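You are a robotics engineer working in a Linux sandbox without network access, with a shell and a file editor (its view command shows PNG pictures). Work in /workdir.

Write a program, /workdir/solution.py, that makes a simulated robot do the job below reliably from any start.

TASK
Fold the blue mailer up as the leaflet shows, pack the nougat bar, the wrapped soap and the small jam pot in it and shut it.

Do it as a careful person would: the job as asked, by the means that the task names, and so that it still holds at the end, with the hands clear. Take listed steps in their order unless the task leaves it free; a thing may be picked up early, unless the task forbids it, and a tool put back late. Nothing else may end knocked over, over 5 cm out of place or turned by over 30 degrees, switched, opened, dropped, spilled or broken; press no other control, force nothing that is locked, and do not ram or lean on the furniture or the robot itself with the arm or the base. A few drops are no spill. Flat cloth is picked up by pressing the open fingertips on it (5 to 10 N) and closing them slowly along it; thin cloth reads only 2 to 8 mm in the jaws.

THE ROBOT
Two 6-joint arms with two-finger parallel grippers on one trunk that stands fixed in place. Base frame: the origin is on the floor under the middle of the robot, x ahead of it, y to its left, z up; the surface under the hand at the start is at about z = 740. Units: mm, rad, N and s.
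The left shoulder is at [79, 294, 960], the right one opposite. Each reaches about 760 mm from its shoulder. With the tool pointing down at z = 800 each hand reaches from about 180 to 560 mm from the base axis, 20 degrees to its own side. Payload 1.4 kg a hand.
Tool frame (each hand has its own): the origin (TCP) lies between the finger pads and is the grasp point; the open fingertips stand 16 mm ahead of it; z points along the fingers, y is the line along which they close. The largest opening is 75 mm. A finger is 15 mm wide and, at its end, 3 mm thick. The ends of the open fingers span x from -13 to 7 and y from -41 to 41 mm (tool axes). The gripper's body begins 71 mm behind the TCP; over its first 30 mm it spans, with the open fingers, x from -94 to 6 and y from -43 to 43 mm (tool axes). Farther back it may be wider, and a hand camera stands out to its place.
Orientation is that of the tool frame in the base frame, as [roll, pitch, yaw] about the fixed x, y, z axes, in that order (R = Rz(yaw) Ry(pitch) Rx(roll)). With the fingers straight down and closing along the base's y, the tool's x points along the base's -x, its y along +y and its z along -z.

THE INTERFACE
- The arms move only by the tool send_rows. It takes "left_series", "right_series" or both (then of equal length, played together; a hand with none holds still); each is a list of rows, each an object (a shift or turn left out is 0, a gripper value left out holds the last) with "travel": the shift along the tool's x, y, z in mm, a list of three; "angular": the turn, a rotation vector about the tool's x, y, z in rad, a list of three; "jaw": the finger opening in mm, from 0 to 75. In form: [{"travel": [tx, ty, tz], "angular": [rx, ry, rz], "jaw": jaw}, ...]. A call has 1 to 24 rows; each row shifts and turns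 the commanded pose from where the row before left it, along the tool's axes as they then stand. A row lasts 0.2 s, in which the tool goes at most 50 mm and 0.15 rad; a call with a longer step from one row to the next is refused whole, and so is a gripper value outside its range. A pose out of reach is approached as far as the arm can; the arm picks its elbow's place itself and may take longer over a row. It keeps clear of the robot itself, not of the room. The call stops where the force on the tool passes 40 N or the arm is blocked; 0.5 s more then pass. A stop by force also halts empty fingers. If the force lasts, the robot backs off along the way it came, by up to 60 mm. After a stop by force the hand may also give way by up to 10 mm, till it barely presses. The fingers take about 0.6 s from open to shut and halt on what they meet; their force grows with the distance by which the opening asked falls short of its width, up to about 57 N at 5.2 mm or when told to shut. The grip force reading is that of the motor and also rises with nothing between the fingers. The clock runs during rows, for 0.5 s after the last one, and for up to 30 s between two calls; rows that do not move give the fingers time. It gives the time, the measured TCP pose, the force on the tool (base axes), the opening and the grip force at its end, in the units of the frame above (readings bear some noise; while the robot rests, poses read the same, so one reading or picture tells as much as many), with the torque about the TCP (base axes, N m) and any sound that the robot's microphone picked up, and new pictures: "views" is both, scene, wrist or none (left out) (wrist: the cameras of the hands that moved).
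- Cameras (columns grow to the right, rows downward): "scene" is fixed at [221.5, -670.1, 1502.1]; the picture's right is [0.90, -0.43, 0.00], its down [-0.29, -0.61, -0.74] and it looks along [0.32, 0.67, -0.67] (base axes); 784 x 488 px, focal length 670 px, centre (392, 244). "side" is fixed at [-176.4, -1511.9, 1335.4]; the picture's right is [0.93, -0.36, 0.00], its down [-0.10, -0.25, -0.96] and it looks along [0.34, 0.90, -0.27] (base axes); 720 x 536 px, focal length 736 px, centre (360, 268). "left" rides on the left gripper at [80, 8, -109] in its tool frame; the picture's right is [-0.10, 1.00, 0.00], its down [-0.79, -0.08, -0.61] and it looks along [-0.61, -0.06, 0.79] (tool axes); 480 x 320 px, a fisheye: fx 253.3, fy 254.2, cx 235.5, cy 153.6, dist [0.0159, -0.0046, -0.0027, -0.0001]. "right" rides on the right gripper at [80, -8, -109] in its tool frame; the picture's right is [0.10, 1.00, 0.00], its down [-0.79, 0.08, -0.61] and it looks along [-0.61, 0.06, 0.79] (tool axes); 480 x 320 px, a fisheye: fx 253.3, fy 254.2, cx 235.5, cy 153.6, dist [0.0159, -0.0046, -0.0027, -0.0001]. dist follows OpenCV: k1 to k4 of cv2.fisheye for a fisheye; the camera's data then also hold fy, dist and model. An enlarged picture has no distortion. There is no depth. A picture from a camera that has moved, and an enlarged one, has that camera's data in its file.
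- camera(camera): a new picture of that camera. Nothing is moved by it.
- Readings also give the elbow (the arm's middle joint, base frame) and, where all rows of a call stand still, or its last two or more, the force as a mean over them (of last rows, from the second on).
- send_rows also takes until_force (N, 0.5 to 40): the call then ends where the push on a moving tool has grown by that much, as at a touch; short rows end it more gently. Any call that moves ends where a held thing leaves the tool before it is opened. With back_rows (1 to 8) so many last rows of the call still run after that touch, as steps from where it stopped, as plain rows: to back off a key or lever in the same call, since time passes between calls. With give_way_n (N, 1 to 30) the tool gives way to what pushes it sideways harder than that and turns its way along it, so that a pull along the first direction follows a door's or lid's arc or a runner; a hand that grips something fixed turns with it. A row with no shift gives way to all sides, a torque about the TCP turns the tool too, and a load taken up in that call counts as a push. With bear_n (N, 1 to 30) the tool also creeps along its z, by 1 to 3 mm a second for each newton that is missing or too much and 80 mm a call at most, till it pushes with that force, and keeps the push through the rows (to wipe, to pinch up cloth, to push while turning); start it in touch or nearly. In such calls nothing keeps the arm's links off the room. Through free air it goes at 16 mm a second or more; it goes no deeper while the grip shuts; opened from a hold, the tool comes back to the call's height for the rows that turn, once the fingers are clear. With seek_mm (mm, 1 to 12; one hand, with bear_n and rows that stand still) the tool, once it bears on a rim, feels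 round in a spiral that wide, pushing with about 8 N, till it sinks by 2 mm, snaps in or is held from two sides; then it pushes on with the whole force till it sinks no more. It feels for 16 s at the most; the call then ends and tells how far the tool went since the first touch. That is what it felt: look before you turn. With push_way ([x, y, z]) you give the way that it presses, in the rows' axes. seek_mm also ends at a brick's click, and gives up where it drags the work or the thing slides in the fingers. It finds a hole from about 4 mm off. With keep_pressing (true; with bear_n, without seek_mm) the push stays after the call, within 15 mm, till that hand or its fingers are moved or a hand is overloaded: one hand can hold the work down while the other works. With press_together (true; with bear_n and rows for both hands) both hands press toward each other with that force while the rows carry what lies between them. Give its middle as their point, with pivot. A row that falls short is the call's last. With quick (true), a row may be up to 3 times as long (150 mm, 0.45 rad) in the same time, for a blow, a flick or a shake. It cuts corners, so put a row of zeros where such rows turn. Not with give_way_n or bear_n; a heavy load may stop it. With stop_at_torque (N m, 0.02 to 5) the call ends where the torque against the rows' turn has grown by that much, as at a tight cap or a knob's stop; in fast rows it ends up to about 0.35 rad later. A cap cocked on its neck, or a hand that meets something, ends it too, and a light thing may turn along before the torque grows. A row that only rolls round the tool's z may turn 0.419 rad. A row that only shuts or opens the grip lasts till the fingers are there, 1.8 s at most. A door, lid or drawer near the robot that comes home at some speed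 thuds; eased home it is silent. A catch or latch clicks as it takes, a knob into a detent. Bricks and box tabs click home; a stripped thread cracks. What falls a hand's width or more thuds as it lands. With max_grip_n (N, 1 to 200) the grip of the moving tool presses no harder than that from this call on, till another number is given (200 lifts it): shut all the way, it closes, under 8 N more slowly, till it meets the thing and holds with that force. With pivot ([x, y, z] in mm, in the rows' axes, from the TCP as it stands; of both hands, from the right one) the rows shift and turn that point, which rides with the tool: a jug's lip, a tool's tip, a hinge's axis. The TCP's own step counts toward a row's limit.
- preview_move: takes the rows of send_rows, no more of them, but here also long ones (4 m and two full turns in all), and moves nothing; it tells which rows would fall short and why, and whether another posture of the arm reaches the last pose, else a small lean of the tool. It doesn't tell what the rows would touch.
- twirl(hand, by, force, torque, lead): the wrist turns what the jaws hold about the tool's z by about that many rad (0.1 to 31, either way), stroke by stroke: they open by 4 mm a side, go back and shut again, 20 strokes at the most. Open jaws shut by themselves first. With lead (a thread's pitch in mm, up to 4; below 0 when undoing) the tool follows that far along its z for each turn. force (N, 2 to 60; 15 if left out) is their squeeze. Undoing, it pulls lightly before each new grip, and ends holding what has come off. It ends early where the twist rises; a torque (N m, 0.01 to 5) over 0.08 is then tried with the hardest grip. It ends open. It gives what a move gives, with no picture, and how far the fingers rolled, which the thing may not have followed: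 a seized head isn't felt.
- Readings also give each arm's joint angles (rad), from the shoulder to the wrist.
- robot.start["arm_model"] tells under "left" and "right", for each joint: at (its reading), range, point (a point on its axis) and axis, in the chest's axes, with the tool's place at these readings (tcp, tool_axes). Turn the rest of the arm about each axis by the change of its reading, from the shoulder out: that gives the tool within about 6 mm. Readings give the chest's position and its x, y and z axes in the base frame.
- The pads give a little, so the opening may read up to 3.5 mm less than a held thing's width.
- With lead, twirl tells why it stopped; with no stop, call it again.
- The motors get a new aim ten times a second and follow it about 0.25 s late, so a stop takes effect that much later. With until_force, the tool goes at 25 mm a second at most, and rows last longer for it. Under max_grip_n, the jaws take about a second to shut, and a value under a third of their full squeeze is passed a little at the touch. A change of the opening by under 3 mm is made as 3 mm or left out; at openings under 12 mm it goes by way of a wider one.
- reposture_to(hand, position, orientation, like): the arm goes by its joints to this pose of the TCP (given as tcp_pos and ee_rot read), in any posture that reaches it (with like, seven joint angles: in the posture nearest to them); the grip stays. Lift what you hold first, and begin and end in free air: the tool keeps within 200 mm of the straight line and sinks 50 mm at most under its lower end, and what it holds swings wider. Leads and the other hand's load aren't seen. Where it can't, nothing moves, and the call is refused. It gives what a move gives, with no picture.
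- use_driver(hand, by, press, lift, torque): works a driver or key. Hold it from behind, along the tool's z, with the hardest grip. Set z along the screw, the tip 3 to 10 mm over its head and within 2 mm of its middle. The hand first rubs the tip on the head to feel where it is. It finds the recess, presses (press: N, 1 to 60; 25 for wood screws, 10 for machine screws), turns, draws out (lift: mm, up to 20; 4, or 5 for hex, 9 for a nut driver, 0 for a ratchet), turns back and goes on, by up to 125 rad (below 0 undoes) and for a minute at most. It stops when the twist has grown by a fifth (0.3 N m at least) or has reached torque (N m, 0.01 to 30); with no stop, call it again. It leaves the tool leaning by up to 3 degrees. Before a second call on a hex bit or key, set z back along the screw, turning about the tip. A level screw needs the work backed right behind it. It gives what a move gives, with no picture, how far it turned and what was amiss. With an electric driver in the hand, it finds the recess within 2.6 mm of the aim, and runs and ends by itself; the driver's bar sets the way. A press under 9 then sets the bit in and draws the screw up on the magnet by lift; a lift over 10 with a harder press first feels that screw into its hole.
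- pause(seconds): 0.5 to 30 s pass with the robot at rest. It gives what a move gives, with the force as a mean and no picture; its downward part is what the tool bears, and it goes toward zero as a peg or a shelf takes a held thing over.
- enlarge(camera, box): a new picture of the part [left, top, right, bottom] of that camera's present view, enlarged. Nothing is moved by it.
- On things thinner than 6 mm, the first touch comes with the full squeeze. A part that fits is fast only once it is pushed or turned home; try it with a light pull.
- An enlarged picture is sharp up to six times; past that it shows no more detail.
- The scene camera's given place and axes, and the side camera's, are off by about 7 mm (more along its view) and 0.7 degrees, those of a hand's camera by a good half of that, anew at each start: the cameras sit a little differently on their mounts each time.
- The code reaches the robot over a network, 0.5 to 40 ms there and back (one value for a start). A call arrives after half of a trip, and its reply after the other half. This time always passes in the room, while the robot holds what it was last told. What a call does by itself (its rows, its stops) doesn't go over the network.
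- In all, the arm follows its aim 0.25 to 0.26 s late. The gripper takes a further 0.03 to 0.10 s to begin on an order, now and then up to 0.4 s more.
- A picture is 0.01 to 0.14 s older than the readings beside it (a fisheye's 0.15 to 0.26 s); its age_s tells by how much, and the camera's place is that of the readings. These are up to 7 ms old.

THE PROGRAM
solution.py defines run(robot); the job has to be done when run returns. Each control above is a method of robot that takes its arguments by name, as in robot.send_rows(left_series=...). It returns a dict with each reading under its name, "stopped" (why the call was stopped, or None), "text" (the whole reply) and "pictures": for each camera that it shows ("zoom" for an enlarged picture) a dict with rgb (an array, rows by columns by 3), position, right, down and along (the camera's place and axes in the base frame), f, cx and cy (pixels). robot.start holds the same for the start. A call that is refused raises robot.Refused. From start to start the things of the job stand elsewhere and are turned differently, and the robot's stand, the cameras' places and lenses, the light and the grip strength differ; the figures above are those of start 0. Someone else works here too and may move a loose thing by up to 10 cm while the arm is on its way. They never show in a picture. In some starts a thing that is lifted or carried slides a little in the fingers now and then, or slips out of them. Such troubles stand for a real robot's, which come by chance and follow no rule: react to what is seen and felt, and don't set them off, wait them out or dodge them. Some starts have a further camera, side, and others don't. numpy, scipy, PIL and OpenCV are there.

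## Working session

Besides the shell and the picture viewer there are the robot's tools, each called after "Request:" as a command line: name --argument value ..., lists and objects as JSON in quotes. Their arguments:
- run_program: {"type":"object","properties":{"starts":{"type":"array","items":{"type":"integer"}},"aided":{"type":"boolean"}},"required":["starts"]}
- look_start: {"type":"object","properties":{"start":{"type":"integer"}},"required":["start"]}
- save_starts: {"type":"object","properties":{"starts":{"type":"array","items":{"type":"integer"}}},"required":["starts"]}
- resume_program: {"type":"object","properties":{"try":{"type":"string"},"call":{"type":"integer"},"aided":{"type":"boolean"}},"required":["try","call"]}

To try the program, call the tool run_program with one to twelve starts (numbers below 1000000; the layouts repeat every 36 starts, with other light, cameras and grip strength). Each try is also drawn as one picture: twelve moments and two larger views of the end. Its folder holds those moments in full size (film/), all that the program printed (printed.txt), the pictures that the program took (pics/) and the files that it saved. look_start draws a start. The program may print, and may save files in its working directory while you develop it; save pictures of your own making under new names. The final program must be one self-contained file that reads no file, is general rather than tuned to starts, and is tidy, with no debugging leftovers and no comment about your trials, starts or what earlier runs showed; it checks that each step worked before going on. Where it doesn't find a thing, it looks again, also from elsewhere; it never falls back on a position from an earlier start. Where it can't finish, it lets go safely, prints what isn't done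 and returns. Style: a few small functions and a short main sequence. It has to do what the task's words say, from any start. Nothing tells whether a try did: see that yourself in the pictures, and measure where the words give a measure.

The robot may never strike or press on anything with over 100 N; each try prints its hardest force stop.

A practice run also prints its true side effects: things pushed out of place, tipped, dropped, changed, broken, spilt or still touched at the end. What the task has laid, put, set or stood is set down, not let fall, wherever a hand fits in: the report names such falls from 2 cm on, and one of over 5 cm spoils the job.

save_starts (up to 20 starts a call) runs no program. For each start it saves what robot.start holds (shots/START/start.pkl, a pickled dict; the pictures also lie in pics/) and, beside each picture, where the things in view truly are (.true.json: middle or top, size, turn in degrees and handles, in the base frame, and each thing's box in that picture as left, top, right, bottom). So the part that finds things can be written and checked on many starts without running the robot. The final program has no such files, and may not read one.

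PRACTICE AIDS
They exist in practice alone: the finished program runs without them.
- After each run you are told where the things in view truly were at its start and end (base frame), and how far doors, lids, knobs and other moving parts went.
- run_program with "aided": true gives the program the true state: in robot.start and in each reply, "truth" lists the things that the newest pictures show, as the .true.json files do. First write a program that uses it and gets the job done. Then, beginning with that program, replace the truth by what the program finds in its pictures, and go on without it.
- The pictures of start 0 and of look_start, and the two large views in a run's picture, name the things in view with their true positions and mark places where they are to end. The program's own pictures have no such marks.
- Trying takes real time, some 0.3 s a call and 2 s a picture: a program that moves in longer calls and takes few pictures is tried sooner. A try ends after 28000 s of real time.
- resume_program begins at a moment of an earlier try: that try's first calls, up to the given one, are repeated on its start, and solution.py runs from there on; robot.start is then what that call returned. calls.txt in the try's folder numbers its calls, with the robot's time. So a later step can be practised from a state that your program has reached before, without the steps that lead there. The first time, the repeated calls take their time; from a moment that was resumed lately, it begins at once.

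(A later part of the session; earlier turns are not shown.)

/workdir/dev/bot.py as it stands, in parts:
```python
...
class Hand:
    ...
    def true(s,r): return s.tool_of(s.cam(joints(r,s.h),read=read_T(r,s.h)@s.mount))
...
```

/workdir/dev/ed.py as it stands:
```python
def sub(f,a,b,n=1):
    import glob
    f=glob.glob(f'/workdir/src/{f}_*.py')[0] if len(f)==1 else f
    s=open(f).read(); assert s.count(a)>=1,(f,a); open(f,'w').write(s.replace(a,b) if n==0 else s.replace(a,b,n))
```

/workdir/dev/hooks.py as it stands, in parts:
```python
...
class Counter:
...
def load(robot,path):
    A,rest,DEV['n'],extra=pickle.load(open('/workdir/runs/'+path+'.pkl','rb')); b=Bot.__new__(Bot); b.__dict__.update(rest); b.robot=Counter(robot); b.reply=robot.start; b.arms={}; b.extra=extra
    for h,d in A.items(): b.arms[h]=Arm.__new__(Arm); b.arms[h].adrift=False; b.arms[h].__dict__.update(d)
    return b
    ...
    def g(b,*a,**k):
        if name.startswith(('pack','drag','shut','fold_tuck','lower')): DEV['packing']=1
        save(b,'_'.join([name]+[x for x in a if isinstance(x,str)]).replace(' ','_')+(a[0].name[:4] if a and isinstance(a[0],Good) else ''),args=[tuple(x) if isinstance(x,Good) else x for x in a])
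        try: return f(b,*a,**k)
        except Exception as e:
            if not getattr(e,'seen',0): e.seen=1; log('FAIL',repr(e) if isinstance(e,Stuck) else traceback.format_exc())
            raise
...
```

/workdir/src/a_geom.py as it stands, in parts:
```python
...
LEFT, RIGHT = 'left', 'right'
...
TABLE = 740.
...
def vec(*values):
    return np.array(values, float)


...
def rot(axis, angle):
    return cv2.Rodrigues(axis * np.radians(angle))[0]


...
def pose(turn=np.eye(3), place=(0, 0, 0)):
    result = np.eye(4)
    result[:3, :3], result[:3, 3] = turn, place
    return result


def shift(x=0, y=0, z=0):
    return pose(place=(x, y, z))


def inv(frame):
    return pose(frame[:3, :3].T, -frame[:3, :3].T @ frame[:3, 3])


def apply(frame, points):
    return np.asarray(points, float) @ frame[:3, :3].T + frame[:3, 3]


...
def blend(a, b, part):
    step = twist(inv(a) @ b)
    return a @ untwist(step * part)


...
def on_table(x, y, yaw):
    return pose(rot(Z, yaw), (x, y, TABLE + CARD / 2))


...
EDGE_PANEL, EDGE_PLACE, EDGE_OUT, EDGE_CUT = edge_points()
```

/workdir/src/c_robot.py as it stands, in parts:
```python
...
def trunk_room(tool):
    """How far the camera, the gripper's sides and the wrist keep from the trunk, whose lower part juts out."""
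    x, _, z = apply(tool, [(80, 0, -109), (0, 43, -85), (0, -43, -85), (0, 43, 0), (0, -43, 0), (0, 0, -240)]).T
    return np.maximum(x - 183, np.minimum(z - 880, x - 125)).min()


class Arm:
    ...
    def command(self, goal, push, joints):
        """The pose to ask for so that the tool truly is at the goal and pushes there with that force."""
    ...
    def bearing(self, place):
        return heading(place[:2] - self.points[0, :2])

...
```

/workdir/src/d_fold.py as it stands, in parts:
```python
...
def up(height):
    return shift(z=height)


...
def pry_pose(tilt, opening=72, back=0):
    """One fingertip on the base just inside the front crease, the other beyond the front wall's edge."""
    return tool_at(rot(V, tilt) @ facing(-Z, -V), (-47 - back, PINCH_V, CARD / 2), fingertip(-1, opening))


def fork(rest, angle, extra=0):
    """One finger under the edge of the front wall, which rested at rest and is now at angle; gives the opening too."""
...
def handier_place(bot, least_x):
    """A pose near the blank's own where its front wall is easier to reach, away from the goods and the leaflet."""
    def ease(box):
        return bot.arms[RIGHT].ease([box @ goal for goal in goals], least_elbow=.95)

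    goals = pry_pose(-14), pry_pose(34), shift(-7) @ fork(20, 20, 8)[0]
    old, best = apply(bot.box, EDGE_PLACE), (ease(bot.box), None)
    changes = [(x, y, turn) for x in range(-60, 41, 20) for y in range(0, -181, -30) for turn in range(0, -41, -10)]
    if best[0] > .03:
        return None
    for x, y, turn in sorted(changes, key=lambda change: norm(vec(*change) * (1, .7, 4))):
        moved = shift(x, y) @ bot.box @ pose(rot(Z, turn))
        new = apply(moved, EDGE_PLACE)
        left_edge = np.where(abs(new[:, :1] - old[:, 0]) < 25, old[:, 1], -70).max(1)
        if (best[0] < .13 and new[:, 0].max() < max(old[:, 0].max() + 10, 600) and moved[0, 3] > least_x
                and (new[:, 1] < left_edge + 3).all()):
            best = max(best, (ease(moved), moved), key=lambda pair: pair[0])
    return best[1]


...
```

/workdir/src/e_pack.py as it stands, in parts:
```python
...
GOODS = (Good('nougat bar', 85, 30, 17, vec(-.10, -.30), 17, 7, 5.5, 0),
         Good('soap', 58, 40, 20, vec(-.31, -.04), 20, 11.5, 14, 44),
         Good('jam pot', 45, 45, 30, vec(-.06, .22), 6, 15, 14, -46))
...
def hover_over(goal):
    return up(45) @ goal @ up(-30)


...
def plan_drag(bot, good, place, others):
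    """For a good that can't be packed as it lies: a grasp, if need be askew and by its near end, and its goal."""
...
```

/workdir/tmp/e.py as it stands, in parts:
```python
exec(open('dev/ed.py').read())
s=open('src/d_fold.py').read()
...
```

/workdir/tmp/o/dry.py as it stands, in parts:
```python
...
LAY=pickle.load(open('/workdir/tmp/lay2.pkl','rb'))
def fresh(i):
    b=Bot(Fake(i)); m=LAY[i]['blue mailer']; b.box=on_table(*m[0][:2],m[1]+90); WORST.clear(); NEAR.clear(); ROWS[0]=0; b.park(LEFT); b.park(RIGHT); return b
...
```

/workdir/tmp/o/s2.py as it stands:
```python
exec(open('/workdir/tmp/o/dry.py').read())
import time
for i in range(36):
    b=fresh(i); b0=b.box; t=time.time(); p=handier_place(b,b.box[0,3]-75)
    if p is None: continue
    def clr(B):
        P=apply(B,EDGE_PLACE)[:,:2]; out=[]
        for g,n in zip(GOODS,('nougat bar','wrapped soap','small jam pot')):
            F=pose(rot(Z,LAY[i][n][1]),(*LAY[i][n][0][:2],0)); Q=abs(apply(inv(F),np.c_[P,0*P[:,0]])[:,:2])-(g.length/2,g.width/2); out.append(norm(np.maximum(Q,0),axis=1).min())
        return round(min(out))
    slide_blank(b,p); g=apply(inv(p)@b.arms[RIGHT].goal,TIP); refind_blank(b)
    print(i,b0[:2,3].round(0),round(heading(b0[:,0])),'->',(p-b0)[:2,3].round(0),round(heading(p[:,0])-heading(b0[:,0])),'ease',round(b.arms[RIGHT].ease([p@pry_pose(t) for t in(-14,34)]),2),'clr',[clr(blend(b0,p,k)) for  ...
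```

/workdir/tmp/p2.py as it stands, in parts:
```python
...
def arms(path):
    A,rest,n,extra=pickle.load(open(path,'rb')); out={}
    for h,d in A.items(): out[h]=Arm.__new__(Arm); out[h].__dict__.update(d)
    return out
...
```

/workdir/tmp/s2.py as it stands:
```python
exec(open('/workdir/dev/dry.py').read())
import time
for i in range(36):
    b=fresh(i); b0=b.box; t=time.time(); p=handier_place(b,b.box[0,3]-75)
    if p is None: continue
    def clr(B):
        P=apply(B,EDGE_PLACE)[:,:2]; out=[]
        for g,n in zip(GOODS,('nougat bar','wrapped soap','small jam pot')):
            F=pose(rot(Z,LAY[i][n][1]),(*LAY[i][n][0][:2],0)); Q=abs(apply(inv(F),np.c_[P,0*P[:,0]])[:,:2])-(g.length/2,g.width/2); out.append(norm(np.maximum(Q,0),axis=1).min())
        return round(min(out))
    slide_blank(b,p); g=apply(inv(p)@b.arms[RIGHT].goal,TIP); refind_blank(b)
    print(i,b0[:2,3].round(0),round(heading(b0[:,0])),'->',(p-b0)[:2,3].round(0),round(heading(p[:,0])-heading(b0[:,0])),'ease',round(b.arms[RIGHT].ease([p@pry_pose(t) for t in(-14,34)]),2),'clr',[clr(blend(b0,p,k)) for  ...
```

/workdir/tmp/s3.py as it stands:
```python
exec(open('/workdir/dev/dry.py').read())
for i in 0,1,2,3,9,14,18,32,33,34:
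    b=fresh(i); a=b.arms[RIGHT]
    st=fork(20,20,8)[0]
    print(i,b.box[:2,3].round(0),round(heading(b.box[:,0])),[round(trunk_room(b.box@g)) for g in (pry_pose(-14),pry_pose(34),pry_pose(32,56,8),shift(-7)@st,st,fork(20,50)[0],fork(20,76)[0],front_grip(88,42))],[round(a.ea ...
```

```bash
cd /workdir; cat dev/dry.py; python3 tmp/s3.py; python3 tmp/o/s2.py; ls tmp/o; cat tmp/l1.py; python3 tmp/l1.py
```

```text
import pickle,sys,glob
for f in sorted(glob.glob('/workdir/src/[a-g]_*.py')): exec(open(f).read())
np.set_printoptions(precision=1,suppress=True,linewidth=200)
class Fake:
    def pause(s,**k): pass
    def __init__(s,i): s.start=pickle.load(open(f'/workdir/shots/{i}/start.pkl','rb'))
GRID=np.array([(u,v,0.) for u in np.arange(-117,283,7) for v in np.arange(-221,222,7)]); _o=[];_p=[]
for i,(n,(*_,o)) in enumerate(PANELS.items()): m=inside(o,GRID); _p+=list(GRID[m])+[(*c,0) for c in o]; _o+=[i]*(m.sum()+len(o))
_o=np.array(_o);_p=np.array(_p); OWN=[list(PANELS)[i] for i in _o]
def cloud(f): return on_panels(f,_o,_p)
def boxd(P,lo,hi): return norm(np.maximum(0,np.maximum(vec(*lo)-P,P-vec(*hi))),axis=1)
def hand_dist(P):
    cyl=np.hypot(np.maximum(0,np.hypot(P[:,0]+44,P[:,1])-32),np.maximum(0,np.maximum(-250-P[:,2],P[:,2]+85)))
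    return np.min([boxd(P,(-100,-45,-85),(10,45,-52)),cyl,boxd(P,(0,-20,-128),(100,20,-98))],0)
NEAR={}
def near(lim=12): return [(k,v) for k,v in NEAR.items() if v[0]<lim]
WORST={}; ROWS=[0]
def send(self,hand,ticks,options,again=2):
    arm=self.arms[hand]; q=getattr(arm,'fq',arm.rest); f=sys._getframe(2); f=f.f_back if f.f_code.co_name=='move' else f; key=(f.f_code.co_name,f.f_lineno,hand[0])
    for T,w in ticks:
        q,e=arm.inverse(T,q); m=abs(q[:,None]-arm.limits).min(1); room=trunk_room(T)
        WORST[key]=min(WORST.get(key,(9,)),(round(m.min()-e/50,2),f'q{m.argmin()+1}'),(round(room/150,2),'body'))
        G=arm.true_tool(q); P=apply(inv(G)@self.box,cloud(self.folds)); d=hand_dist(P)
        k=d.argmin(); NEAR[key]=min(NEAR.get(key,(999,)),(round(d[k]),OWN[k]))
    arm.fq=q; arm.sent=T; self.reply={**self.reply,hand+'_joint angles':np.insert(q,2,0)}; ROWS[0]+=len(ticks)*.2+.7; self.clicks+=1
class Any(float):
    __lt__=__gt__=lambda a,b:True
Bot.send=send; Bot.opening=lambda s,h:Any(68); Bot.measured=lambda s,h:s.arms[h].goal
Bot.photograph=lambda s,h:None; find_blank=lambda *a:None
def look(s,h,loose={},**k):
    for n in loose: s.folds.setdefault(n,0)
    return True
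Bot.look=look
LAY=pickle.load(open('/workdir/tmp/lay2.pkl','rb'))
def fresh(i):
    b=Bot(Fake(i)); m=LAY[i]['blue mailer']; b.box=on_table(*m[0][:2],m[1]+90); WORST.clear(); NEAR.clear(); ROWS[0]=0; b.park(LEFT); b.park(RIGHT); return b
def bad(lim=.12): return [(k,v) for k,v in WORST.items() if v[0]<lim]
0 [ 346. -114.] -19 [14, 56, 53, 0, 6, 10, 29, 56] [np.float64(0.1), np.float64(0.38), np.float64(0.05)]
1 [ 357. -116.] 0 [26, 70, 67, 10, 17, 22, 41, 70] [np.float64(0.18), np.float64(0.35), np.float64(0.12)]
2 [ 333. -110.] 1 [2, 47, 44, -13, -6, -2, 18, 46] [np.float64(0.02), np.float64(0.31), np.float64(-0.04)]
3 [ 326. -225.] 9 [1, 45, 42, -15, -8, -3, 16, 44] [np.float64(0.01), np.float64(0.3), np.float64(-0.04)]
9 [ 318. -105.] -38 [-19, 37, 35, -12, -12, -1, 14, 28] [np.float64(-0.12), np.float64(0.25), np.float64(-0.07)]
14 [340. -13.] 5 [12, 56, 53, -4, 3, 8, 27, 55] [np.float64(0.08), np.float64(0.22), np.float64(0.03)]
18 [ 336. -187.] 20 [23, 65, 62, 8, 15, 19, 37, 64] [np.float64(0.16), np.float64(0.43), np.float64(0.11)]
32 [ 352. -162.] -12 [19, 62, 59, 3, 10, 14, 34, 61] [np.float64(0.13), np.float64(0.41), np.float64(0.07)]
33 [ 352. -233.] -22 [22, 63, 60, 7, 14, 18, 36, 62] [np.float64(0.15), np.float64(0.42), np.float64(0.1)]
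34 [ 350. -266.] 13 [29, 72, 69, 13, 20, 25, 44, 71] [np.float64(0.18), np.float64(0.45), np.float64(0.14)]
9 [ 318. -105.] -38 -> [20.  0.] 0 ease 0.13 clr [46, 46, 47, 49] spot [  0. -40.  51.] [] 1
19 [ 381. -303.] 19 -> [0. 0.] -10 ease 0.29 clr [66, 68, 59, 46] spot [  -0. -190.   51.] [] 1
21 [ 482. -168.] 31 -> [-40. -30.] -10 ease 0.14 clr [30, 40, 45, 51] spot [   0. -190.   51.] [] 1
23 [476. -27.] -33 -> [-40. -60.] 0 ease 0.3 clr [0, 20, 41, 70] spot [   0. -190.   51.] [] 1
24 [ 468. -321.] 19 -> [-20.   0.] -10 ease 0.17 clr [89, 85, 82, 78] spot [  -0. -190.   51.] [] 1
27 [ 424. -146.] 50 -> [-40. -60.] -20 ease 0.19 clr [5, 29, 54, 89] spot [  -0. -190.   51.] [] 1
29 [ 480. -230.] 7 -> [-40. -60.] 0 ease 0.19 clr [17, 34, 50, 72] spot [   0. -190.   51.] [] 1
31 [ 470. -162.] 25 -> [-20. -60.] 0 ease 0.14 clr [49, 65, 82, 106] spot [   0. -190.   51.] [] 1
dry.py
s2.py
exec(open('/workdir/dev/dry.py').read())
for i in range(36):
    L=LAY[i]; m=L['blue mailer']
    print(i,np.round(m[0][:2]).astype(int),int(m[1]+90),*[f"{n.split()[-1][:3]} {L[n][0][0]:.0f},{L[n][0][1]:.0f} r{norm(vec(*L[n][0][:2])-(60,300)):.0f} t{(L[n][1]-heading(vec(*L[n][0][:2])-(60,300))+90)%180-90:.0f} |" for n in('nougat bar','wrapped soap','small jam pot')])
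0 [ 346 -114] -19 bar 480,195 r433 t-4 | soa 369,214 r321 t-70 | pot 298,192 r261 t-28 |
1 [ 357 -116] 0 bar 606,113 r577 t-58 | soa 484,109 r465 t1 | pot 332,160 r306 t-70 |
2 [ 333 -110] 1 bar 518,203 r468 t-59 | soa 417,172 r379 t2 | pot 238,189 r210 t73 |
3 [ 326 -225] 9 bar 386,136 r365 t-55 | soa 327,90 r340 t-47 | pot 241,167 r225 t-66 |
4 [ 441 -288] -25 bar 515,36 r526 t16 | soa 416,-19 r478 t59 | pot 340,20 r396 t-31 |
5 [ 448 -145] 14 bar 642,175 r595 t-16 | soa 467,172 r427 t-72 | pot 606,101 r581 t-70 |
6 [ 442 -148] -7 bar 647,109 r617 t43 | soa 545,145 r509 t-6 | pot 462,127 r438 t-29 |
7 [ 463 -234] -8 bar 375,46 r405 t54 | soa 508,44 r516 t-36 | pot 357,123 r346 t42 |
8 [ 456 -181] -5 bar 486,140 r455 t-43 | soa 684,50 r672 t-22 | pot 680,146 r639 t50 |
9 [ 318 -105] -38 bar 407,189 r364 t-38 | soa 219,210 r183 t56 | pot 326,184 r290 t-57 |
10 [ 474 -308] -27 bar 711,-30 r730 t-53 | soa 497,14 r522 t-81 | pot 417,-14 r475 t-10 |
11 [ 442 -174] -11 bar 494,120 r470 t90 | soa 675,66 r658 t-63 | pot 560,26 r570 t32 |
12 [ 382 -133] 5 bar 709,197 r657 t32 | soa 549,117 r522 t-30 | pot 385,209 r337 t-54 |
13 [ 434 -195] -11 bar 609,118 r578 t5 | soa 506,79 r498 t-76 | pot 393,58 r412 t-41 |
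14 [340 -13] 5 bar 656,179 r608 t-13 | soa 426,208 r377 t-82 | pot 552,200 r502 t-63 |
15 [ 395 -182] -15 bar 430,151 r399 t56 | soa 596,156 r555 t34 | pot 519,116 r495 t-52 |
16 [425 -99] -29 bar 448,190 r403 t22 | soa 566,181 r520 t23 | pot 300,142 r287 t15 |
17 [ 449 -270] -27 bar 525,37 r534 t-21 | soa 680,-16 r696 t81 | pot 420,53 r437 t2 |
18 [ 336 -187] 20 bar 547,151 r509 t36 | soa 360,107 r357 t22 | pot 275,160 r257 t-26 |
19 [ 381 -303] 19 bar 452,-13 r502 t-52 | soa 354,19 r407 t77 | pot 553,20 r567 t30 |
20 [ 453 -168] 16 bar 361,110 r356 t4 | soa 556,84 r541 t61 | pot 401,185 r360 t-82 |
21 [ 482 -168] 31 bar 624,104 r597 t28 | soa 482,64 r484 t-59 | pot 396,137 r373 t1 |
22 [ 390 -164] 33 bar 546,125 r517 t-38 | soa 418,125 r398 t48 | pot 300,171 r272 t-87 |
23 [476 -27] -33 bar 618,273 r559 t-70 | soa 621,179 r574 t81 | pot 426,239 r371 t39 |
24 [ 468 -321] 19 bar 713,8 r715 t-44 | soa 512,6 r539 t67 | pot 486,124 r461 t-41 |
25 [378 -53] 18 bar 436,246 r380 t43 | soa 343,228 r292 t16 | pot 263,235 r213 t-69 |
26 [ 363 -165] 0 bar 685,118 r651 t15 | soa 355,151 r330 t10 | pot 492,150 r457 t-43 |
27 [ 424 -146] 50 bar 572,187 r524 t-20 | soa 340,123 r331 t41 | pot 447,122 r426 t31 |
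28 [ 446 -189] 17 bar 519,48 r524 t-46 | soa 701,28 r696 t-33 | pot 445,53 r457 t35 |
29 [ 480 -230] 7 bar 700,3 r706 t26 | soa 390,33 r424 t9 | pot 517,113 r494 t-6 |
30 [ 416 -180] 18 bar 581,104 r557 t-36 | soa 493,86 r483 t41 | pot 389,103 r383 t-43 |
31 [ 470 -162] 25 bar 624,239 r567 t-2 | soa 580,126 r548 t-39 | pot 476,186 r431 t20 |
32 [ 352 -162] -12 bar 567,146 r530 t-33 | soa 366,173 r331 t71 | pot 274,244 r221 t63 |
33 [ 352 -233] -22 bar 465,32 r486 t53 | soa 586,8 r602 t74 | pot 321,22 r381 t78 |
34 [ 350 -266] 13 bar 335,14 r397 t42 | soa 580,0 r600 t-52 | pot 492,96 r478 t-22 |
35 [ 425 -181] -11 bar 761,147 r718 t-51 | soa 453,91 r445 t46 | pot 591,83 r574 t20 |
```

```bash
cd /workdir; cat > tmp/l2.py <<'E'
exec(open('/workdir/dev/dry.py').read())
import json
print(LAY[2].keys())
for i in range(36):
    T=json.load(open(glob.glob(f'/workdir/shots/{i}/pics/*scene*.true.json')[0]))
    T=T if isinstance(T,list) else T.get('things',T)
    m=LAY[i]['blue mailer']; B=on_table(*m[0][:2],m[1]+90); P=apply(B,EDGE_PLACE)
    out=[]
    for t in T:
        if 'mailer' in t['name'] or t['name'] in('nougat bar','wrapped soap','small jam pot') or 'centre' not in t: continue
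        F=pose(rot(Z,t.get('yaw',0)),(*t['centre'][:2],0)); Q=abs(apply(inv(F),P)[:,:2])-np.array(t['size'][:2])/2
        out.append((t['name'],t['centre'],t['size'],t.get('yaw'),round(norm(np.maximum(Q,0),axis=1).min())))
    print(i,round(P[:,0].max()),out)
E
python3 tmp/l2.py
```

```text
dict_keys(['blue mailer', 'nougat bar', 'wrapped soap', 'small jam pot'])
0 632 []
1 640 []
2 616 []
3 614 []
4 722 []
5 736 []
6 729 []
7 750 []
8 742 []
9 579 []
10 753 []
11 730 []
12 668 []
13 722 []
14 626 []
15 683 []
16 702 []
17 728 []
18 621 []
19 667 []
20 741 []
21 756 []
22 661 []
23 747 []
24 754 []
25 665 []
26 646 []
27 656 []
28 733 []
29 767 []
30 703 []
31 751 []
32 640 []
33 636 []
34 638 []
35 713 []
```

View /workdir/start0/pics/000_scene.png

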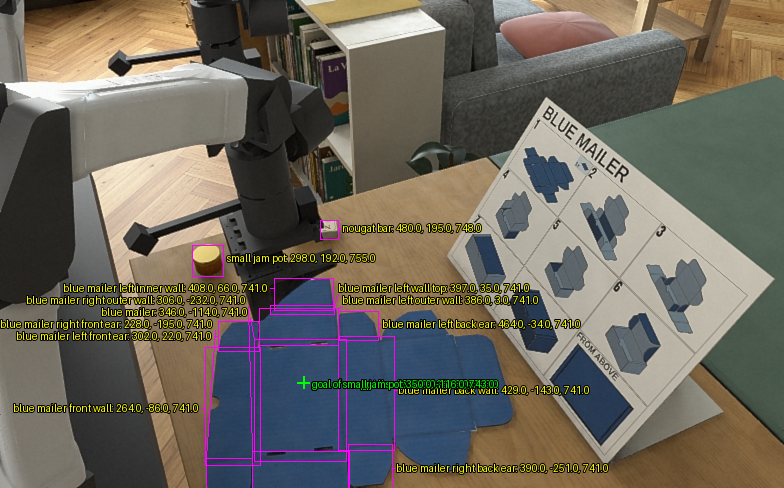

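```bash
cd /workdir; python3 - <<'E'
import cv2,glob,numpy as np
ims=[cv2.resize(cv2.imread(glob.glob(f'shots/{i}/pics/*scene.png')[0]),None,fx=.7,fy=.7) for i in (2,3,9,14)]
h=min(i.shape[0] for i in ims); w=min(i.shape[1] for i in ims)
ims=[i[:h,:w] for i in ims]
cv2.imwrite('tmp/a.png',np.vstack([np.hstack(ims[:2]),np.hstack(ims[2:])]))
E
```

```text
(no output)
```

View /workdir/tmp/a.png

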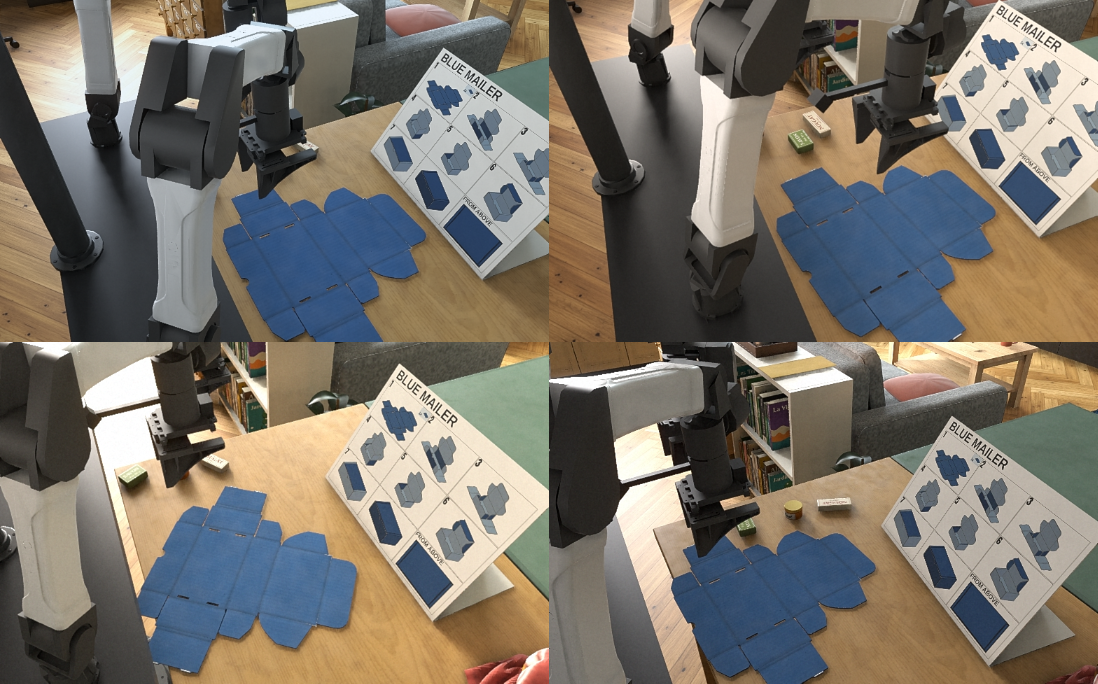

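```bash
cd /workdir; python3 - <<'E'
exec(open('dev/ed.py').read())
sub('d',"goals = pry_pose(-14), pry_pose(34), shift(-7) @ fork(20, 20, 8)[0]","goals = pry_pose(-14), pry_pose(34), shift(-5) @ pry_pose(-14)")
sub('d',"if (best[0] < .13 and new[:, 0].max() < max(old[:, 0].max() + 10, 600)","if (best[0] < .1 and new[:, 0].max() < max(old[:, 0].max() + 21, 600)")
E
python3 tmp/s2.py
```

```text
2 [ 333. -110.] 1 -> [20.  0.] 0 ease 0.15 clr [49, 47, 45, 43] spot [  -0. -190.   51.] [] 1
3 [ 326. -225.] 9 -> [20.  0.] 0 ease 0.15 clr [61, 61, 62, 62] spot [  -0. -190.   51.] [] 1
9 [ 318. -105.] -38 -> [  40. -120.] -10 ease 0.14 clr [46, 89, 135, 198] spot [ -0. -40.  51.] [] 1
19 [ 381. -303.] 19 -> [0. 0.] -10 ease 0.29 clr [66, 68, 59, 46] spot [  -0. -190.   51.] [] 1
21 [ 482. -168.] 31 -> [-40. -30.] -10 ease 0.14 clr [30, 40, 45, 51] spot [   0. -190.   51.] [] 1
23 [476. -27.] -33 -> [-40. -60.] 0 ease 0.3 clr [0, 20, 41, 70] spot [   0. -190.   51.] [] 1
24 [ 468. -321.] 19 -> [-20.   0.] -10 ease 0.17 clr [89, 85, 82, 78] spot [  -0. -190.   51.] [] 1
27 [ 424. -146.] 50 -> [-40. -60.] -20 ease 0.19 clr [5, 29, 54, 89] spot [  -0. -190.   51.] [] 2
29 [ 480. -230.] 7 -> [-20. -30.] 0 ease 0.1 clr [17, 25, 34, 45] spot [   0. -190.   51.] [] 1
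31 [ 470. -162.] 25 -> [-20. -30.] 0 ease 0.11 clr [49, 56, 64, 76] spot [   0. -190.   51.] [] 1
```

```bash
cd /workdir; for d in runs/081_start153 runs/078_start117 runs/080_start147 runs/078_start111 runs/080_start146; do echo $d; grep -E "slide_blank|pry_front|pinch_front|TEXT" $d/log.txt | head -24 | cut -c1-170; done
```

```text
runs/081_start153
65 r 74 slide_blank to -0,-40,6 e -2,-0,0 F 1,-0,2 w 55.9 g0 |  [318,-105,0] y-38 t0
66 r 75 slide_blank to -0,-40,1 e -2,-3,0 F 1,3,15 w 55.8 g0 |  [318,-105,0] y-38 t0
67 r 78 slide_blank to -0,-40,1 e 1,-2,-0 F -6,3,14 w 55.8 g0 |  [336,-196,0] y-33 t0
68 r 80 slide_blank to -0,-40,51 e -1,-1,-1 F 0,0,-2 w 55.9 g0 |  [336,-197,1] y-33 t0
77 r 88 pry_front to -83,-25,4 e -0,0,2 F 0,-0,3 w 72.0 g0 |  [336,-197,1] y-33 t0
78 r 89 pry_front to -83,-25,-0 e -1,0,0 F -2,2,12 w 71.8 g0 |  [336,-197,0] y-33 t0
79 r 90 pry_front to -83,-25,-0 e -3,-3,-2 F -1,3,29 w 71.8 g0 |  [336,-197,0] y-33 t0
80 r 96 pry_front to -82,-25,-0 e -3,-3,-2 F -2,2,30 w 69.9 g6 |  [335,-196,0] y-33 t0
81 r 98 pry_front to -78,-25,20 e 3,-1,-3 F -2,2,25 w 65.7 g6 | fw=38 [335,-196,0] y-33 t0
82 r 99 pry_front to -78,-25,20 e -0,-1,-1 F -1,3,28 w 73.8 g0 | fw=13 [335,-196,0] y-33 t0
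86 r 103 pry_front to -83,-25,4 e -1,-0,2 F -2,-3,2 w 71.8 g0 | fw=13 [336,-197,1] y-33 t0
87 r 104 pry_front to -83,-25,-0 e -1,0,0 F -2,4,7 w 71.7 g0 | fw=13 [336,-197,0] y-33 t0
88 r 105 pry_front to -83,-25,-0 e -2,-1,-1 F -2,1,26 w 71.5 g0 | fw=13 [336,-197,0] y-33 t0
89 r 111 pry_front to -82,-25,-0 e -2,-3,-2 F -5,3,27 w 64.6 g12 | fw=13 [335,-197,0] y-33 t0
90 r 114 pry_front to -78,-25,18 e 3,-1,-3 F -2,3,25 w 61.5 g7 | fw=50 [335,-197,0] y-33 t0
91 r 115 pry_front to -78,-25,18 e -2,-1,0 F -0,3,27 w 73.8 g0 | fw=21 [335,-197,0] y-33 t0
95 r 119 pinch_front to -97,-25,7 e -1,0,1 F -0,-0,3 w 39.8 g0 | fw=21 [336,-198,1] y-33 t0
96 r 120 pinch_front to -92,-25,5 e -1,-1,1 F -1,-2,1 w 39.8 g0 | fw=21 [336,-198,1] y-33 t0
97 r 123 pinch_front to -94,-25,7 e -0,-1,1 F -0,2,3 w 28.1 g11 | fw=23 [336,-198,1] y-33 t0
98 r 124 pinch_front to -93,-25,16 e -1,-0,-1 F -0,4,-2 w 23.2 g8 | fw=30 [335,-197,0] y-33 t0
99 r 126 pinch_front to -66,-25,39 e -2,-1,-1 F -3,-1,3 w 3.1 g15 | fw=73 [336,-197,0] y-33 t0
100 r 127 pinch_front to -58,-25,42 e 0,-1,-1 F 1,1,-1 w 3.0 g15 | fw=84 [338,-200,2] y-33 t1
  LOOK 5 r pinch_front n=84/150 d [-0.  0. -2.  2. -1.  0.] box 330,-202,-33.8 f=87.0(84.2) | 338,-200,2] y-33 t1
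   TEXT 152 stopped in row 6 (left hand): the held thing left the tool; the commanded pose is now the measured one
runs/078_start117
65 r 74 slide_blank to 0,-40,6 e -1,0,2 F -1,-1,3 w 55.9 g0 |  [318,-105,0] y-38 t0
66 r 75 slide_blank to 0,-40,1 e -1,-3,0 F 1,4,13 w 55.9 g0 |  [318,-105,0] y-38 t0
67 r 79 slide_blank to 0,-40,1 e 2,-0,-0 F -5,3,13 w 55.8 g0 |  [334,-189,0] y-33 t0
68 r 80 slide_blank to 0,-40,51 e 1,-1,1 F -2,-3,-1 w 55.9 g0 |  [334,-190,1] y-33 t0
77 r 88 pry_front to -83,-25,4 e 1,-2,1 F 0,-1,3 w 72.1 g0 |  [334,-190,1] y-33 t0
78 r 89 pry_front to -83,-25,-0 e -0,-1,0 F -2,-2,10 w 71.7 g0 |  [334,-190,0] y-33 t0
79 r 91 pry_front to -83,-25,-0 e -1,-4,-2 F -2,0,27 w 71.9 g0 |  [334,-190,0] y-33 t0
80 r 97 pry_front to -82,-25,-0 e -1,-4,-2 F -3,1,26 w 68.7 g12 |  [333,-190,0] y-33 t0
81 r 100 pry_front to -78,-25,19 e 12,-2,-10 F -3,1,17 w 36.4 g0 | fw=6 [334,-190,1] y-33 t0
82 r 101 pry_front to -78,-25,19 e -2,-2,0 F -2,3,25 w 73.8 g0 | fw=6 [334,-190,0] y-33 t0
86 r 105 pry_front to -83,-25,4 e 0,-0,1 F -1,0,2 w 71.7 g0 | fw=6 [335,-191,1] y-33 t0
87 r 106 pry_front to -83,-25,-0 e -0,-0,-0 F -6,-1,15 w 71.6 g0 | fw=6 [335,-191,1] y-33 t0
88 r 107 pry_front to -83,-25,-0 e -1,-3,-2 F -6,1,28 w 71.4 g0 | fw=6 [335,-191,0] y-33 t0
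89 r 113 pry_front to -82,-25,-0 e -2,-3,-2 F -5,2,28 w 68.7 g12 | fw=6 [334,-191,0] y-33 t0
90 r 116 pry_front to -78,-25,19 e 4,-1,-3 F -1,4,25 w 65.3 g7 | fw=45 [334,-191,0] y-33 t0
91 r 117 pry_front to -78,-25,19 e 0,-2,-0 F -1,3,29 w 73.8 g0 | fw=18 [334,-191,0] y-33 t0
95 r 121 pinch_front to -99,-25,6 e 2,-0,2 F -1,-1,3 w 38.8 g0 | fw=18 [335,-192,1] y-33 t0
96 r 122 pinch_front to -94,-25,5 e 1,-1,1 F -1,-1,1 w 38.8 g0 | fw=18 [335,-192,1] y-33 t0
97 r 124 pinch_front to -97,-25,7 e 2,-1,0 F -2,2,5 w 28.4 g11 | fw=21 [336,-192,1] y-33 t0
98 r 126 pinch_front to -96,-25,16 e 2,-1,-1 F -1,-0,3 w 21.6 g6 | fw=30 [336,-192,0] y-33 t0
99 r 128 pinch_front to -67,-25,43 e 1,-1,-1 F -2,4,-1 w 3.1 g14 | fw=73 [336,-192,1] y-33 t1
100 r 129 pinch_front to -58,-25,46 e 2,-1,-0 F -2,-3,2 w 9.9 g4 | fw=64 [351,-203,5] y-33 t4
101 r 130 pinch_front to -58,-25,46 e 2,-1,1 F 1,3,-1 w 50.3 g0 | fw=39 [361,-209,1] y-32 t0
113 r 141 pinch_front to -84,-25,6 e -0,-2,0 F -1,-3,6 w 39.4 g0 | fw=15 [369,-212,16] y-31 t16
runs/080_start147
68 r 78 pry_front to -83,-25,4 e -0,-0,0 F -1,-0,2 w 72.0 g0 |  [326,-225,0] y9 t0
69 r 79 pry_front to -83,-25,-0 e -3,1,-0 F -1,2,11 w 71.8 g0 |  [326,-225,0] y9 t0
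   TEXT 70 right hand out of reach, approached as far as the arm can: row 2 (row 2: the arm would meet the robot's body; short by 4.0 mm and 0.017 rad)
   TEXT 71 right hand out of reach, approached as far as the arm can: row 1 (row 1: the arm would meet the robot's body; short by 14.0 mm and 0.07 rad)
   TEXT 72 right hand out of reach, approached as far as the arm can: row 1 (row 1: the arm would meet the robot's body; short by 13.0 mm and 0.07 rad)
72 r 81 pry_front to -83,-25,-0 e -3,1,-0 F -1,1,12 w 71.8 g0 |  [326,-225,0] y9 t0
   TEXT 73 right hand out of reach, approached as far as the arm can: row 1 (row 1: the arm would meet the robot's body; short by 14.0 mm and 0.07 rad)
   TEXT 74 right hand out of reach, approached as far as the arm can: row 1 (row 1: the arm would meet the robot's body; short by 10.0 mm and 0.052 rad)
   TEXT 75 right hand out of reach, approached as far as the arm can: row 1 (row 1: the arm would meet the robot's body; short by 14.0 mm and 0.07 rad)
75 r 84 pry_front to -82,-25,-0 e -3,0,-1 F -2,1,21 w 65.7 g10 |  [326,-225,0] y9 t0
   TEXT 76 right hand out of reach, approached as far as the arm can: row 1 (row 1: the arm would meet the robot's body; short by 10.0 mm and 0.087 rad)
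   TEXT 77 stopped in row 2 (right hand): the force on the tool passed its limit at 56 N (the readings are from after the stop); the commanded pose is now the me
77 r 85 pry_front to -88,-28,3 e 0,0,0 F -0,4,18 w 63.3 g0 |  [326,-226,1] y9 t0
84 r 91 pry_front to -83,-25,4 e -0,1,-0 F -1,1,2 w 72.0 g0 |  [326,-226,1] y9 t0
85 r 92 pry_front to -83,-25,-0 e -3,2,-0 F -5,2,19 w 71.6 g0 |  [326,-226,1] y9 t0
   TEXT 86 right hand out of reach, approached as far as the arm can: row 1 (row 1: the arm would meet the robot's body; short by 3.0 mm and 0.017 rad)
   TEXT 87 right hand out of reach, approached as far as the arm can: row 1 (row 1: the arm would meet the robot's body; short by 12.0 mm and 0.07 rad)
   TEXT 88 right hand out of reach, approached as far as the arm can: row 1 (row 1: the arm would meet the robot's body; short by 13.0 mm and 0.07 rad)
88 r 95 pry_front to -83,-25,-0 e -3,2,-0 F -6,3,22 w 71.6 g0 |  [326,-226,0] y9 t0
   TEXT 89 right hand out of reach, approached as far as the arm can: row 1 (row 1: the arm would meet the robot's body; short by 12.0 mm and 0.07 rad)
   TEXT 90 right hand out of reach, approached as far as the arm can: row 1 (row 1: the arm would meet the robot's body; short by 10.0 mm and 0.052 rad)
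   TEXT 91 right hand out of reach, approached as far as the arm can: row 1 (row 1: the arm would meet the robot's body; short by 14.0 mm and 0.07 rad)
91 r 98 pry_front to -82,-25,-0 e -2,1,-1 F -2,4,24 w 66.7 g7 |  [326,-226,0] y9 t0
   TEXT 92 right hand out of reach, approached as far as the arm can: row 1 (row 1: the arm would meet the robot's body; short by 5.0 mm and 0.035 rad)
runs/078_start111
68 r 79 pry_front to -83,-25,4 e -1,1,1 F 0,-0,2 w 72.0 g0 |  [326,-225,0] y9 t0
69 r 80 pry_front to -83,-25,0 e -3,2,0 F -0,-0,2 w 72.0 g0 |  [326,-225,1] y9 t0
   TEXT 70 right hand out of reach, approached as far as the arm can: row 1 (row 1: the arm would meet the robot's body; short by 3.0 mm and 0.017 rad)
   TEXT 71 right hand out of reach, approached as far as the arm can: row 1 (row 1: the arm would meet the robot's body; short by 15.0 mm and 0.07 rad)
   TEXT 72 right hand out of reach, approached as far as the arm can: row 1 (row 1: the arm would meet the robot's body; short by 14.0 mm and 0.07 rad)
72 r 82 pry_front to -83,-25,0 e -3,2,0 F -0,-0,3 w 72.0 g0 |  [326,-225,0] y9 t0
   TEXT 73 right hand out of reach, approached as far as the arm can: row 1 (row 1: the arm would meet the robot's body; short by 14.0 mm and 0.07 rad)
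74 r 85 pry_front to -82,-25,0 e -9,1,-3 F -7,3,38 w 51.5 g6 |  [329,-224,1] y9 t0
75 r 88 pry_front to -79,-25,15 e 13,2,-12 F -2,-0,15 w 13.4 g0 |  [328,-224,1] y9 t0
76 r 89 pry_front to -79,-25,15 e -10,1,5 F 1,4,30 w 73.0 g0 |  [328,-224,1] y9 t0
81 r 93 pry_front to -83,-25,4 e -0,0,-0 F -1,-1,3 w 71.5 g0 |  [330,-224,1] y9 t0
82 r 94 pry_front to -83,-25,-0 e -2,1,-0 F -2,2,17 w 71.4 g0 |  [330,-224,1] y9 t0
   TEXT 83 right hand out of reach, approached as far as the arm can: row 3 (row 3: the arm would meet the robot's body; short by 4.0 mm and 0.017 rad)
   TEXT 84 right hand out of reach, approached as far as the arm can: row 1 (row 1: the arm would meet the robot's body; short by 14.0 mm and 0.07 rad)
   TEXT 85 right hand out of reach, approached as far as the arm can: row 1 (row 1: the arm would meet the robot's body; short by 15.0 mm and 0.07 rad)
85 r 97 pry_front to -83,-25,-0 e -3,1,-1 F -4,3,25 w 71.4 g0 |  [330,-224,0] y9 t0
   TEXT 86 right hand out of reach, approached as far as the arm can: row 1 (row 1: the arm would meet the robot's body; short by 14.0 mm and 0.07 rad)
   TEXT 87 right hand out of reach, approached as far as the arm can: row 1 (row 1: the arm would meet the robot's body; short by 11.0 mm and 0.052 rad)
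   TEXT 88 right hand out of reach, approached as far as the arm can: row 1 (row 1: the arm would meet the robot's body; short by 15.0 mm and 0.07 rad)
88 r 100 pry_front to -82,-25,-0 e -3,1,-2 F -3,4,26 w 66.7 g8 |  [329,-224,0] y9 t0
   TEXT 89 right hand out of reach, approached as far as the arm can: row 1 (row 1: the arm would meet the robot's body; short by 6.0 mm and 0.052 rad)
   TEXT 90 stopped in row 2 (right hand): the force on the tool passed its limit at 48 N (the readings are from after the stop); the commanded pose is now the me
90 r 101 pry_front to -83,-25,2 e 0,0,0 F -2,3,20 w 66.2 g6 | fw=4 [330,-224,0] y9 t0
97 r 107 pry_front to -83,-25,4 e 2,0,-2 F -1,-0,3 w 72.0 g0 |  [330,-224,1] y9 t0
runs/080_start146
71 r 78 pry_front to -83,-25,4 e 2,0,0 F 0,-0,2 w 72.0 g0 |  [333,-110,0] y1 t0
72 r 79 pry_front to -83,-25,-0 e -0,1,-1 F -2,-1,10 w 72.0 g0 |  [333,-110,0] y1 t0
73 r 81 pry_front to -83,-25,-0 e -1,-1,-3 F -3,2,29 w 71.8 g0 |  [333,-110,0] y1 t0
74 r 87 pry_front to -82,-25,-0 e -2,-1,-3 F -3,1,28 w 70.1 g7 |  [333,-110,0] y1 t0
75 r 89 pry_front to -78,-25,20 e 3,-0,-3 F -1,2,27 w 66.8 g9 | fw=40 [333,-110,0] y1 t0
76 r 90 pry_front to -78,-25,20 e 1,0,-1 F -0,3,27 w 73.6 g0 | fw=14 [333,-110,0] y1 t0
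80 r 94 pry_front to -83,-25,4 e 1,0,0 F -0,2,3 w 72.0 g0 | fw=14 [334,-110,1] y1 t0
81 r 95 pry_front to -83,-25,-0 e -1,1,-1 F -3,-1,9 w 71.8 g0 | fw=14 [334,-110,0] y1 t0
82 r 96 pry_front to -83,-25,-0 e -2,0,-2 F -5,3,25 w 71.5 g0 | fw=14 [334,-110,0] y1 t0
83 r 102 pry_front to -82,-25,-0 e -2,-0,-3 F -2,2,28 w 68.0 g10 | fw=14 [334,-110,0] y1 t0
84 r 105 pry_front to -78,-25,19 e 2,1,-3 F 0,3,23 w 61.0 g5 | fw=52 [334,-110,0] y1 t0
85 r 106 pry_front to -78,-25,19 e -4,1,1 F -3,2,25 w 73.6 g0 | fw=22 [338,-110,1] y1 t0
   TEXT 89 right hand out of reach, approached as far as the arm can: row 3 (row 3: the arm would meet the robot's body; short by 13.0 mm and 0.0 rad)
90 r 111 pinch_front to -96,-25,7 e -0,0,0 F 1,-1,3 w 40.7 g0 | fw=21 [340,-110,1] y2 t0
91 r 112 pinch_front to -91,-25,5 e -1,-1,-0 F -1,-1,1 w 40.7 g0 | fw=21 [340,-110,1] y2 t0
92 r 114 pinch_front to -93,-25,7 e -1,-1,-2 F -0,2,4 w 30.2 g9 | fw=22 [340,-110,1] y1 t0
93 r 116 pinch_front to -91,-25,16 e -2,-1,-2 F -0,4,2 w 22.7 g10 | fw=31 [340,-110,0] y1 t0
94 r 118 pinch_front to -66,-25,38 e -2,-2,-3 F 0,4,0 w 2.9 g22 | fw=74 [340,-111,1] y2 t0
95 r 118 pinch_front to -58,-25,41 e -0,-2,-2 F -3,-2,2 w 2.8 g22 | fw=84 [342,-111,3] y1 t1
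  LOOK 4 r pinch_front n=94/151 d [ 0. -0. -3.  1.  1.  1.] box 350,-110,0.1 f=87.0(84.3) | 342,-111,3] y1 t1
   TEXT 199 stopped in row 6 (right hand): the held thing left the tool; the commanded pose is now the measured one
   TEXT 205 heard: click, click
   TEXT 219 heard: click, click
```

```bash
cd /workdir; python3 - <<'E'
exec(open('dev/ed.py').read())
sub('d',"goals = pry_pose(-14), pry_pose(34), shift(-5) @ pry_pose(-14)","goals = pry_pose(-14), pry_pose(34)")
sub('d',"if (best[0] < .1 and new","if (best[0] < .13 and new")
sub('d',"    if best[0] > .03:","    if best[0] > .05:")
E
python3 tmp/s2.py; (python3 tmp/d4.py 0 1 2 3 4 5 6 7 8 9 10 11 12 13 14 15 16 17 & python3 tmp/d4.py 18 19 20 21 22 23 24 25 26 27 28 29 30 31 32 33 34 35; wait)
```

```text
2 [ 333. -110.] 1 -> [20.  0.] 0 ease 0.15 clr [49, 47, 45, 43] spot [  -0. -190.   51.] [] 1
3 [ 326. -225.] 9 -> [20.  0.] 0 ease 0.15 clr [61, 61, 62, 62] spot [  -0. -190.   51.] [] 1
5 [ 448. -145.] 14 -> [-20. -30.] 0 ease 0.15 clr [44, 53, 62, 74] spot [  -0. -190.   51.] [] 1
9 [ 318. -105.] -38 -> [  40. -120.] -10 ease 0.14 clr [46, 89, 135, 198] spot [ -0. -40.  51.] [] 1
19 [ 381. -303.] 19 -> [0. 0.] -10 ease 0.29 clr [66, 68, 59, 46] spot [  -0. -190.   51.] [] 1
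20 [ 453. -168.] 16 -> [-20. -30.] 0 ease 0.16 clr [31, 38, 45, 54] spot [   0. -190.   51.] [] 1
21 [ 482. -168.] 31 -> [-40. -30.] -10 ease 0.14 clr [30, 40, 45, 51] spot [   0. -190.   51.] [] 1
23 [476. -27.] -33 -> [-40. -60.] 0 ease 0.3 clr [0, 20, 41, 70] spot [   0. -190.   51.] [] 1
24 [ 468. -321.] 19 -> [-20.   0.] -10 ease 0.17 clr [89, 85, 82, 78] spot [  -0. -190.   51.] [] 1
27 [ 424. -146.] 50 -> [-40. -60.] -20 ease 0.19 clr [5, 29, 54, 89] spot [  -0. -190.   51.] [] 1
29 [ 480. -230.] 7 -> [-40. -60.] 0 ease 0.19 clr [17, 34, 50, 72] spot [   0. -190.   51.] [] 1
31 [ 470. -162.] 25 -> [-20. -60.] 0 ease 0.14 clr [49, 65, 82, 106] spot [   0. -190.   51.] [] 1
6 ['jam  32', 'soap 32', 'DRAG noug lean37 at-17,-0 m0 cam59', 'noug 32'] [] [] 2
8 ['noug 32', 'jam  37', 'DRAG soap lean47 at4,0 m-0 cam36', 'soap 32'] [] [] 3
9 ['jam  32', 'noug 32', 'DRAG soap lean15 at-4,-0 m0 cam151', 'soap 32'] [('drag', 141, -2.34, 'q4')] [] 2
10 ['jam  32', 'soap 32', 'DRAG noug lean54 at24,-0 m29 cam22', 'noug 32'] [] [] 6
11 ['noug 32', 'jam  32', 'DRAG soap lean47 at-0,-5 m-0 cam35', 'soap 32'] [] [] 2
12 ['jam  32', 'soap 32', 'DRAG noug lean42 at18,-0 m0 cam47', 'noug 32'] [] [] 2
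17 ['jam  32', 'noug 32', 'DRAG soap lean51 at-0,-5 m-0 cam24', 'soap 32'] [] [] 2
23 ['jam  32', 'DRAG noug lean42 at-18,0 m0 cam47', 'noug 32', 'DRAG soap lean25 at0,-5 m-0 cam89', 'soap 32'] [] [] 2
24 ['jam  32', 'DRAG soap lean25 at0,-5 m0 cam89', 'soap 32', 'DRAG noug lean54 at18,0 m12 cam22', 'noug 32'] [] [] 5
26 ['soap 32', 'jam  32', 'DRAG noug lean37 at18,0 m0 cam59', 'noug 32'] [] [] 2
28 ['jam  32', 'noug 32', 'DRAG soap lean47 at-4,0 m7 cam41', 'soap 32'] [] [] 5
29 ['soap 32', 'jam  32', 'DRAG noug lean47 at17,0 m0 cam35', 'noug 32'] [] [] 3
33 ['jam  32', 'noug 32', 'DRAG soap lean37 at0,-5 m-0 cam60', 'soap 32'] [] [] 2
34 ['jam  32', 'DRAG noug lean25 at18,0 m0 cam87', 'noug 32', 'DRAG soap lean37 at4,0 m0 cam60', 'soap 32'] [('drag', 136, 0.0, 'body')] [] 2
35 ['soap 32', 'jam  32', 'DRAG noug lean54 at-17,-0 m19 cam21', 'noug 32'] [] [] 5
```

```bash
cd /workdir; python3 - <<'E'
exec(open('dev/ed.py').read())
sub('d',"    if best[0] > .05:","    if best[0] > .03:")
E
cat > tmp/q1.py <<'E'
exec(open('/workdir/dev/dry.py').read())
N={'nougat bar':'nougat bar','soap':'wrapped soap','jam pot':'small jam pot'}
np.set_printoptions(precision=2)
for i,k in (9,1),(34,0):
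    b=fresh(i); b.box=on_table(395,-185,-40); a=b.arms[LEFT]; g=GOODS[k]
    P=pose(rot(Z,LAY[i][N[g.name]][1]),(*LAY[i][N[g.name]][0][:2],TABLE))
    s,e=plan_drag(b,g,P,[]); print(a.limits.T)
    q=vec(-np.radians(a.bearing(s[:3,3])),1,1.2,.5,1.57,0)
    for G in [hover_over(s),up(20)@s@up(-15),s]+[blend(s,e,t) for t in(.25,.5,.75,1)]+[hover_over(e)]:
        asked,q,miss=a.command(G,np.zeros(3),q); print(G[:3,3].round(0),q,round(miss),round(trunk_room(asked)))
E
python3 tmp/q1.py; sed -n 134,143p src/e_pack.py
```

```text
[[-2.58 -1.54  0.42 -1.54  0.03 -2.06]
 [ 3.02  2.06  3.05  1.54  3.11  2.06]]
[225. 213. 839.] [0.2  0.17 2.32 0.86 1.41 0.64] 0 23
[221. 211. 799.] [0.21 0.29 2.39 0.67 1.41 0.65] 0 20
[218. 209. 765.] [0.22 0.41 2.43 0.51 1.41 0.66] 0 11
[263. 169. 765.] [0.38 0.58 2.11 0.68 1.43 0.55] 0 32
[308. 128. 765.] [0.5  0.77 1.74 0.87 1.47 0.39] 0 77
[354.  87. 765.] [0.58 0.99 1.3  1.1  1.52 0.2 ] 0 125
[399.  46. 765.] [ 0.64  1.35  0.58  1.47  1.57 -0.  ] 0 177
[405.  41. 839.] [ 0.64  1.47  0.42  1.54  1.57 -0.  ] 55 183
[[-2.58 -1.54  0.42 -1.54  0.03 -2.06]
 [ 3.02  2.06  3.05  1.54  3.11  2.06]]
[297.  17. 834.] [0.94 0.36 2.01 0.48 1.9  0.82] 0 20
[303.  16. 795.] [0.92 0.46 2.04 0.33 1.9  0.8 ] 0 3
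[309.  16. 762.] [0.91 0.56 2.06 0.22 1.89 0.79] 0 9
[327.  27. 762.] [0.84 0.55 2.08 0.14 1.82 0.58] 0 29
[344.  38. 762.] [0.78 0.55 2.08 0.1  1.74 0.38] 0 52
[362.  49. 762.] [0.71 0.56 2.07 0.07 1.66 0.19] 0 76
[380.  60. 762.] [ 0.64  0.57  2.05  0.07  1.57 -0.  ] 0 103
[369.  68. 834.] [ 0.64  0.36  2.02  0.31  1.57 -0.  ] 0 93
def drag(bot, good, start, end):
    """Takes hold of the good and slides it over the table."""
    bot.go(LEFT, up(20) @ start @ up(-15), start, jaw=75, step=10)
    bot.go(LEFT, *[up(k / 5) @ start for k in range(7)], jaw=0, max_grip_n=good.grip_force)
    if bot.opening(LEFT) > 12:
        bot.go(LEFT, up(2) @ end, step=15, turn=3)
    bot.go(LEFT, jaw=75)
    bot.go(LEFT, hover_over(bot.arms[LEFT].goal), step=15, max_grip_n=200)
```

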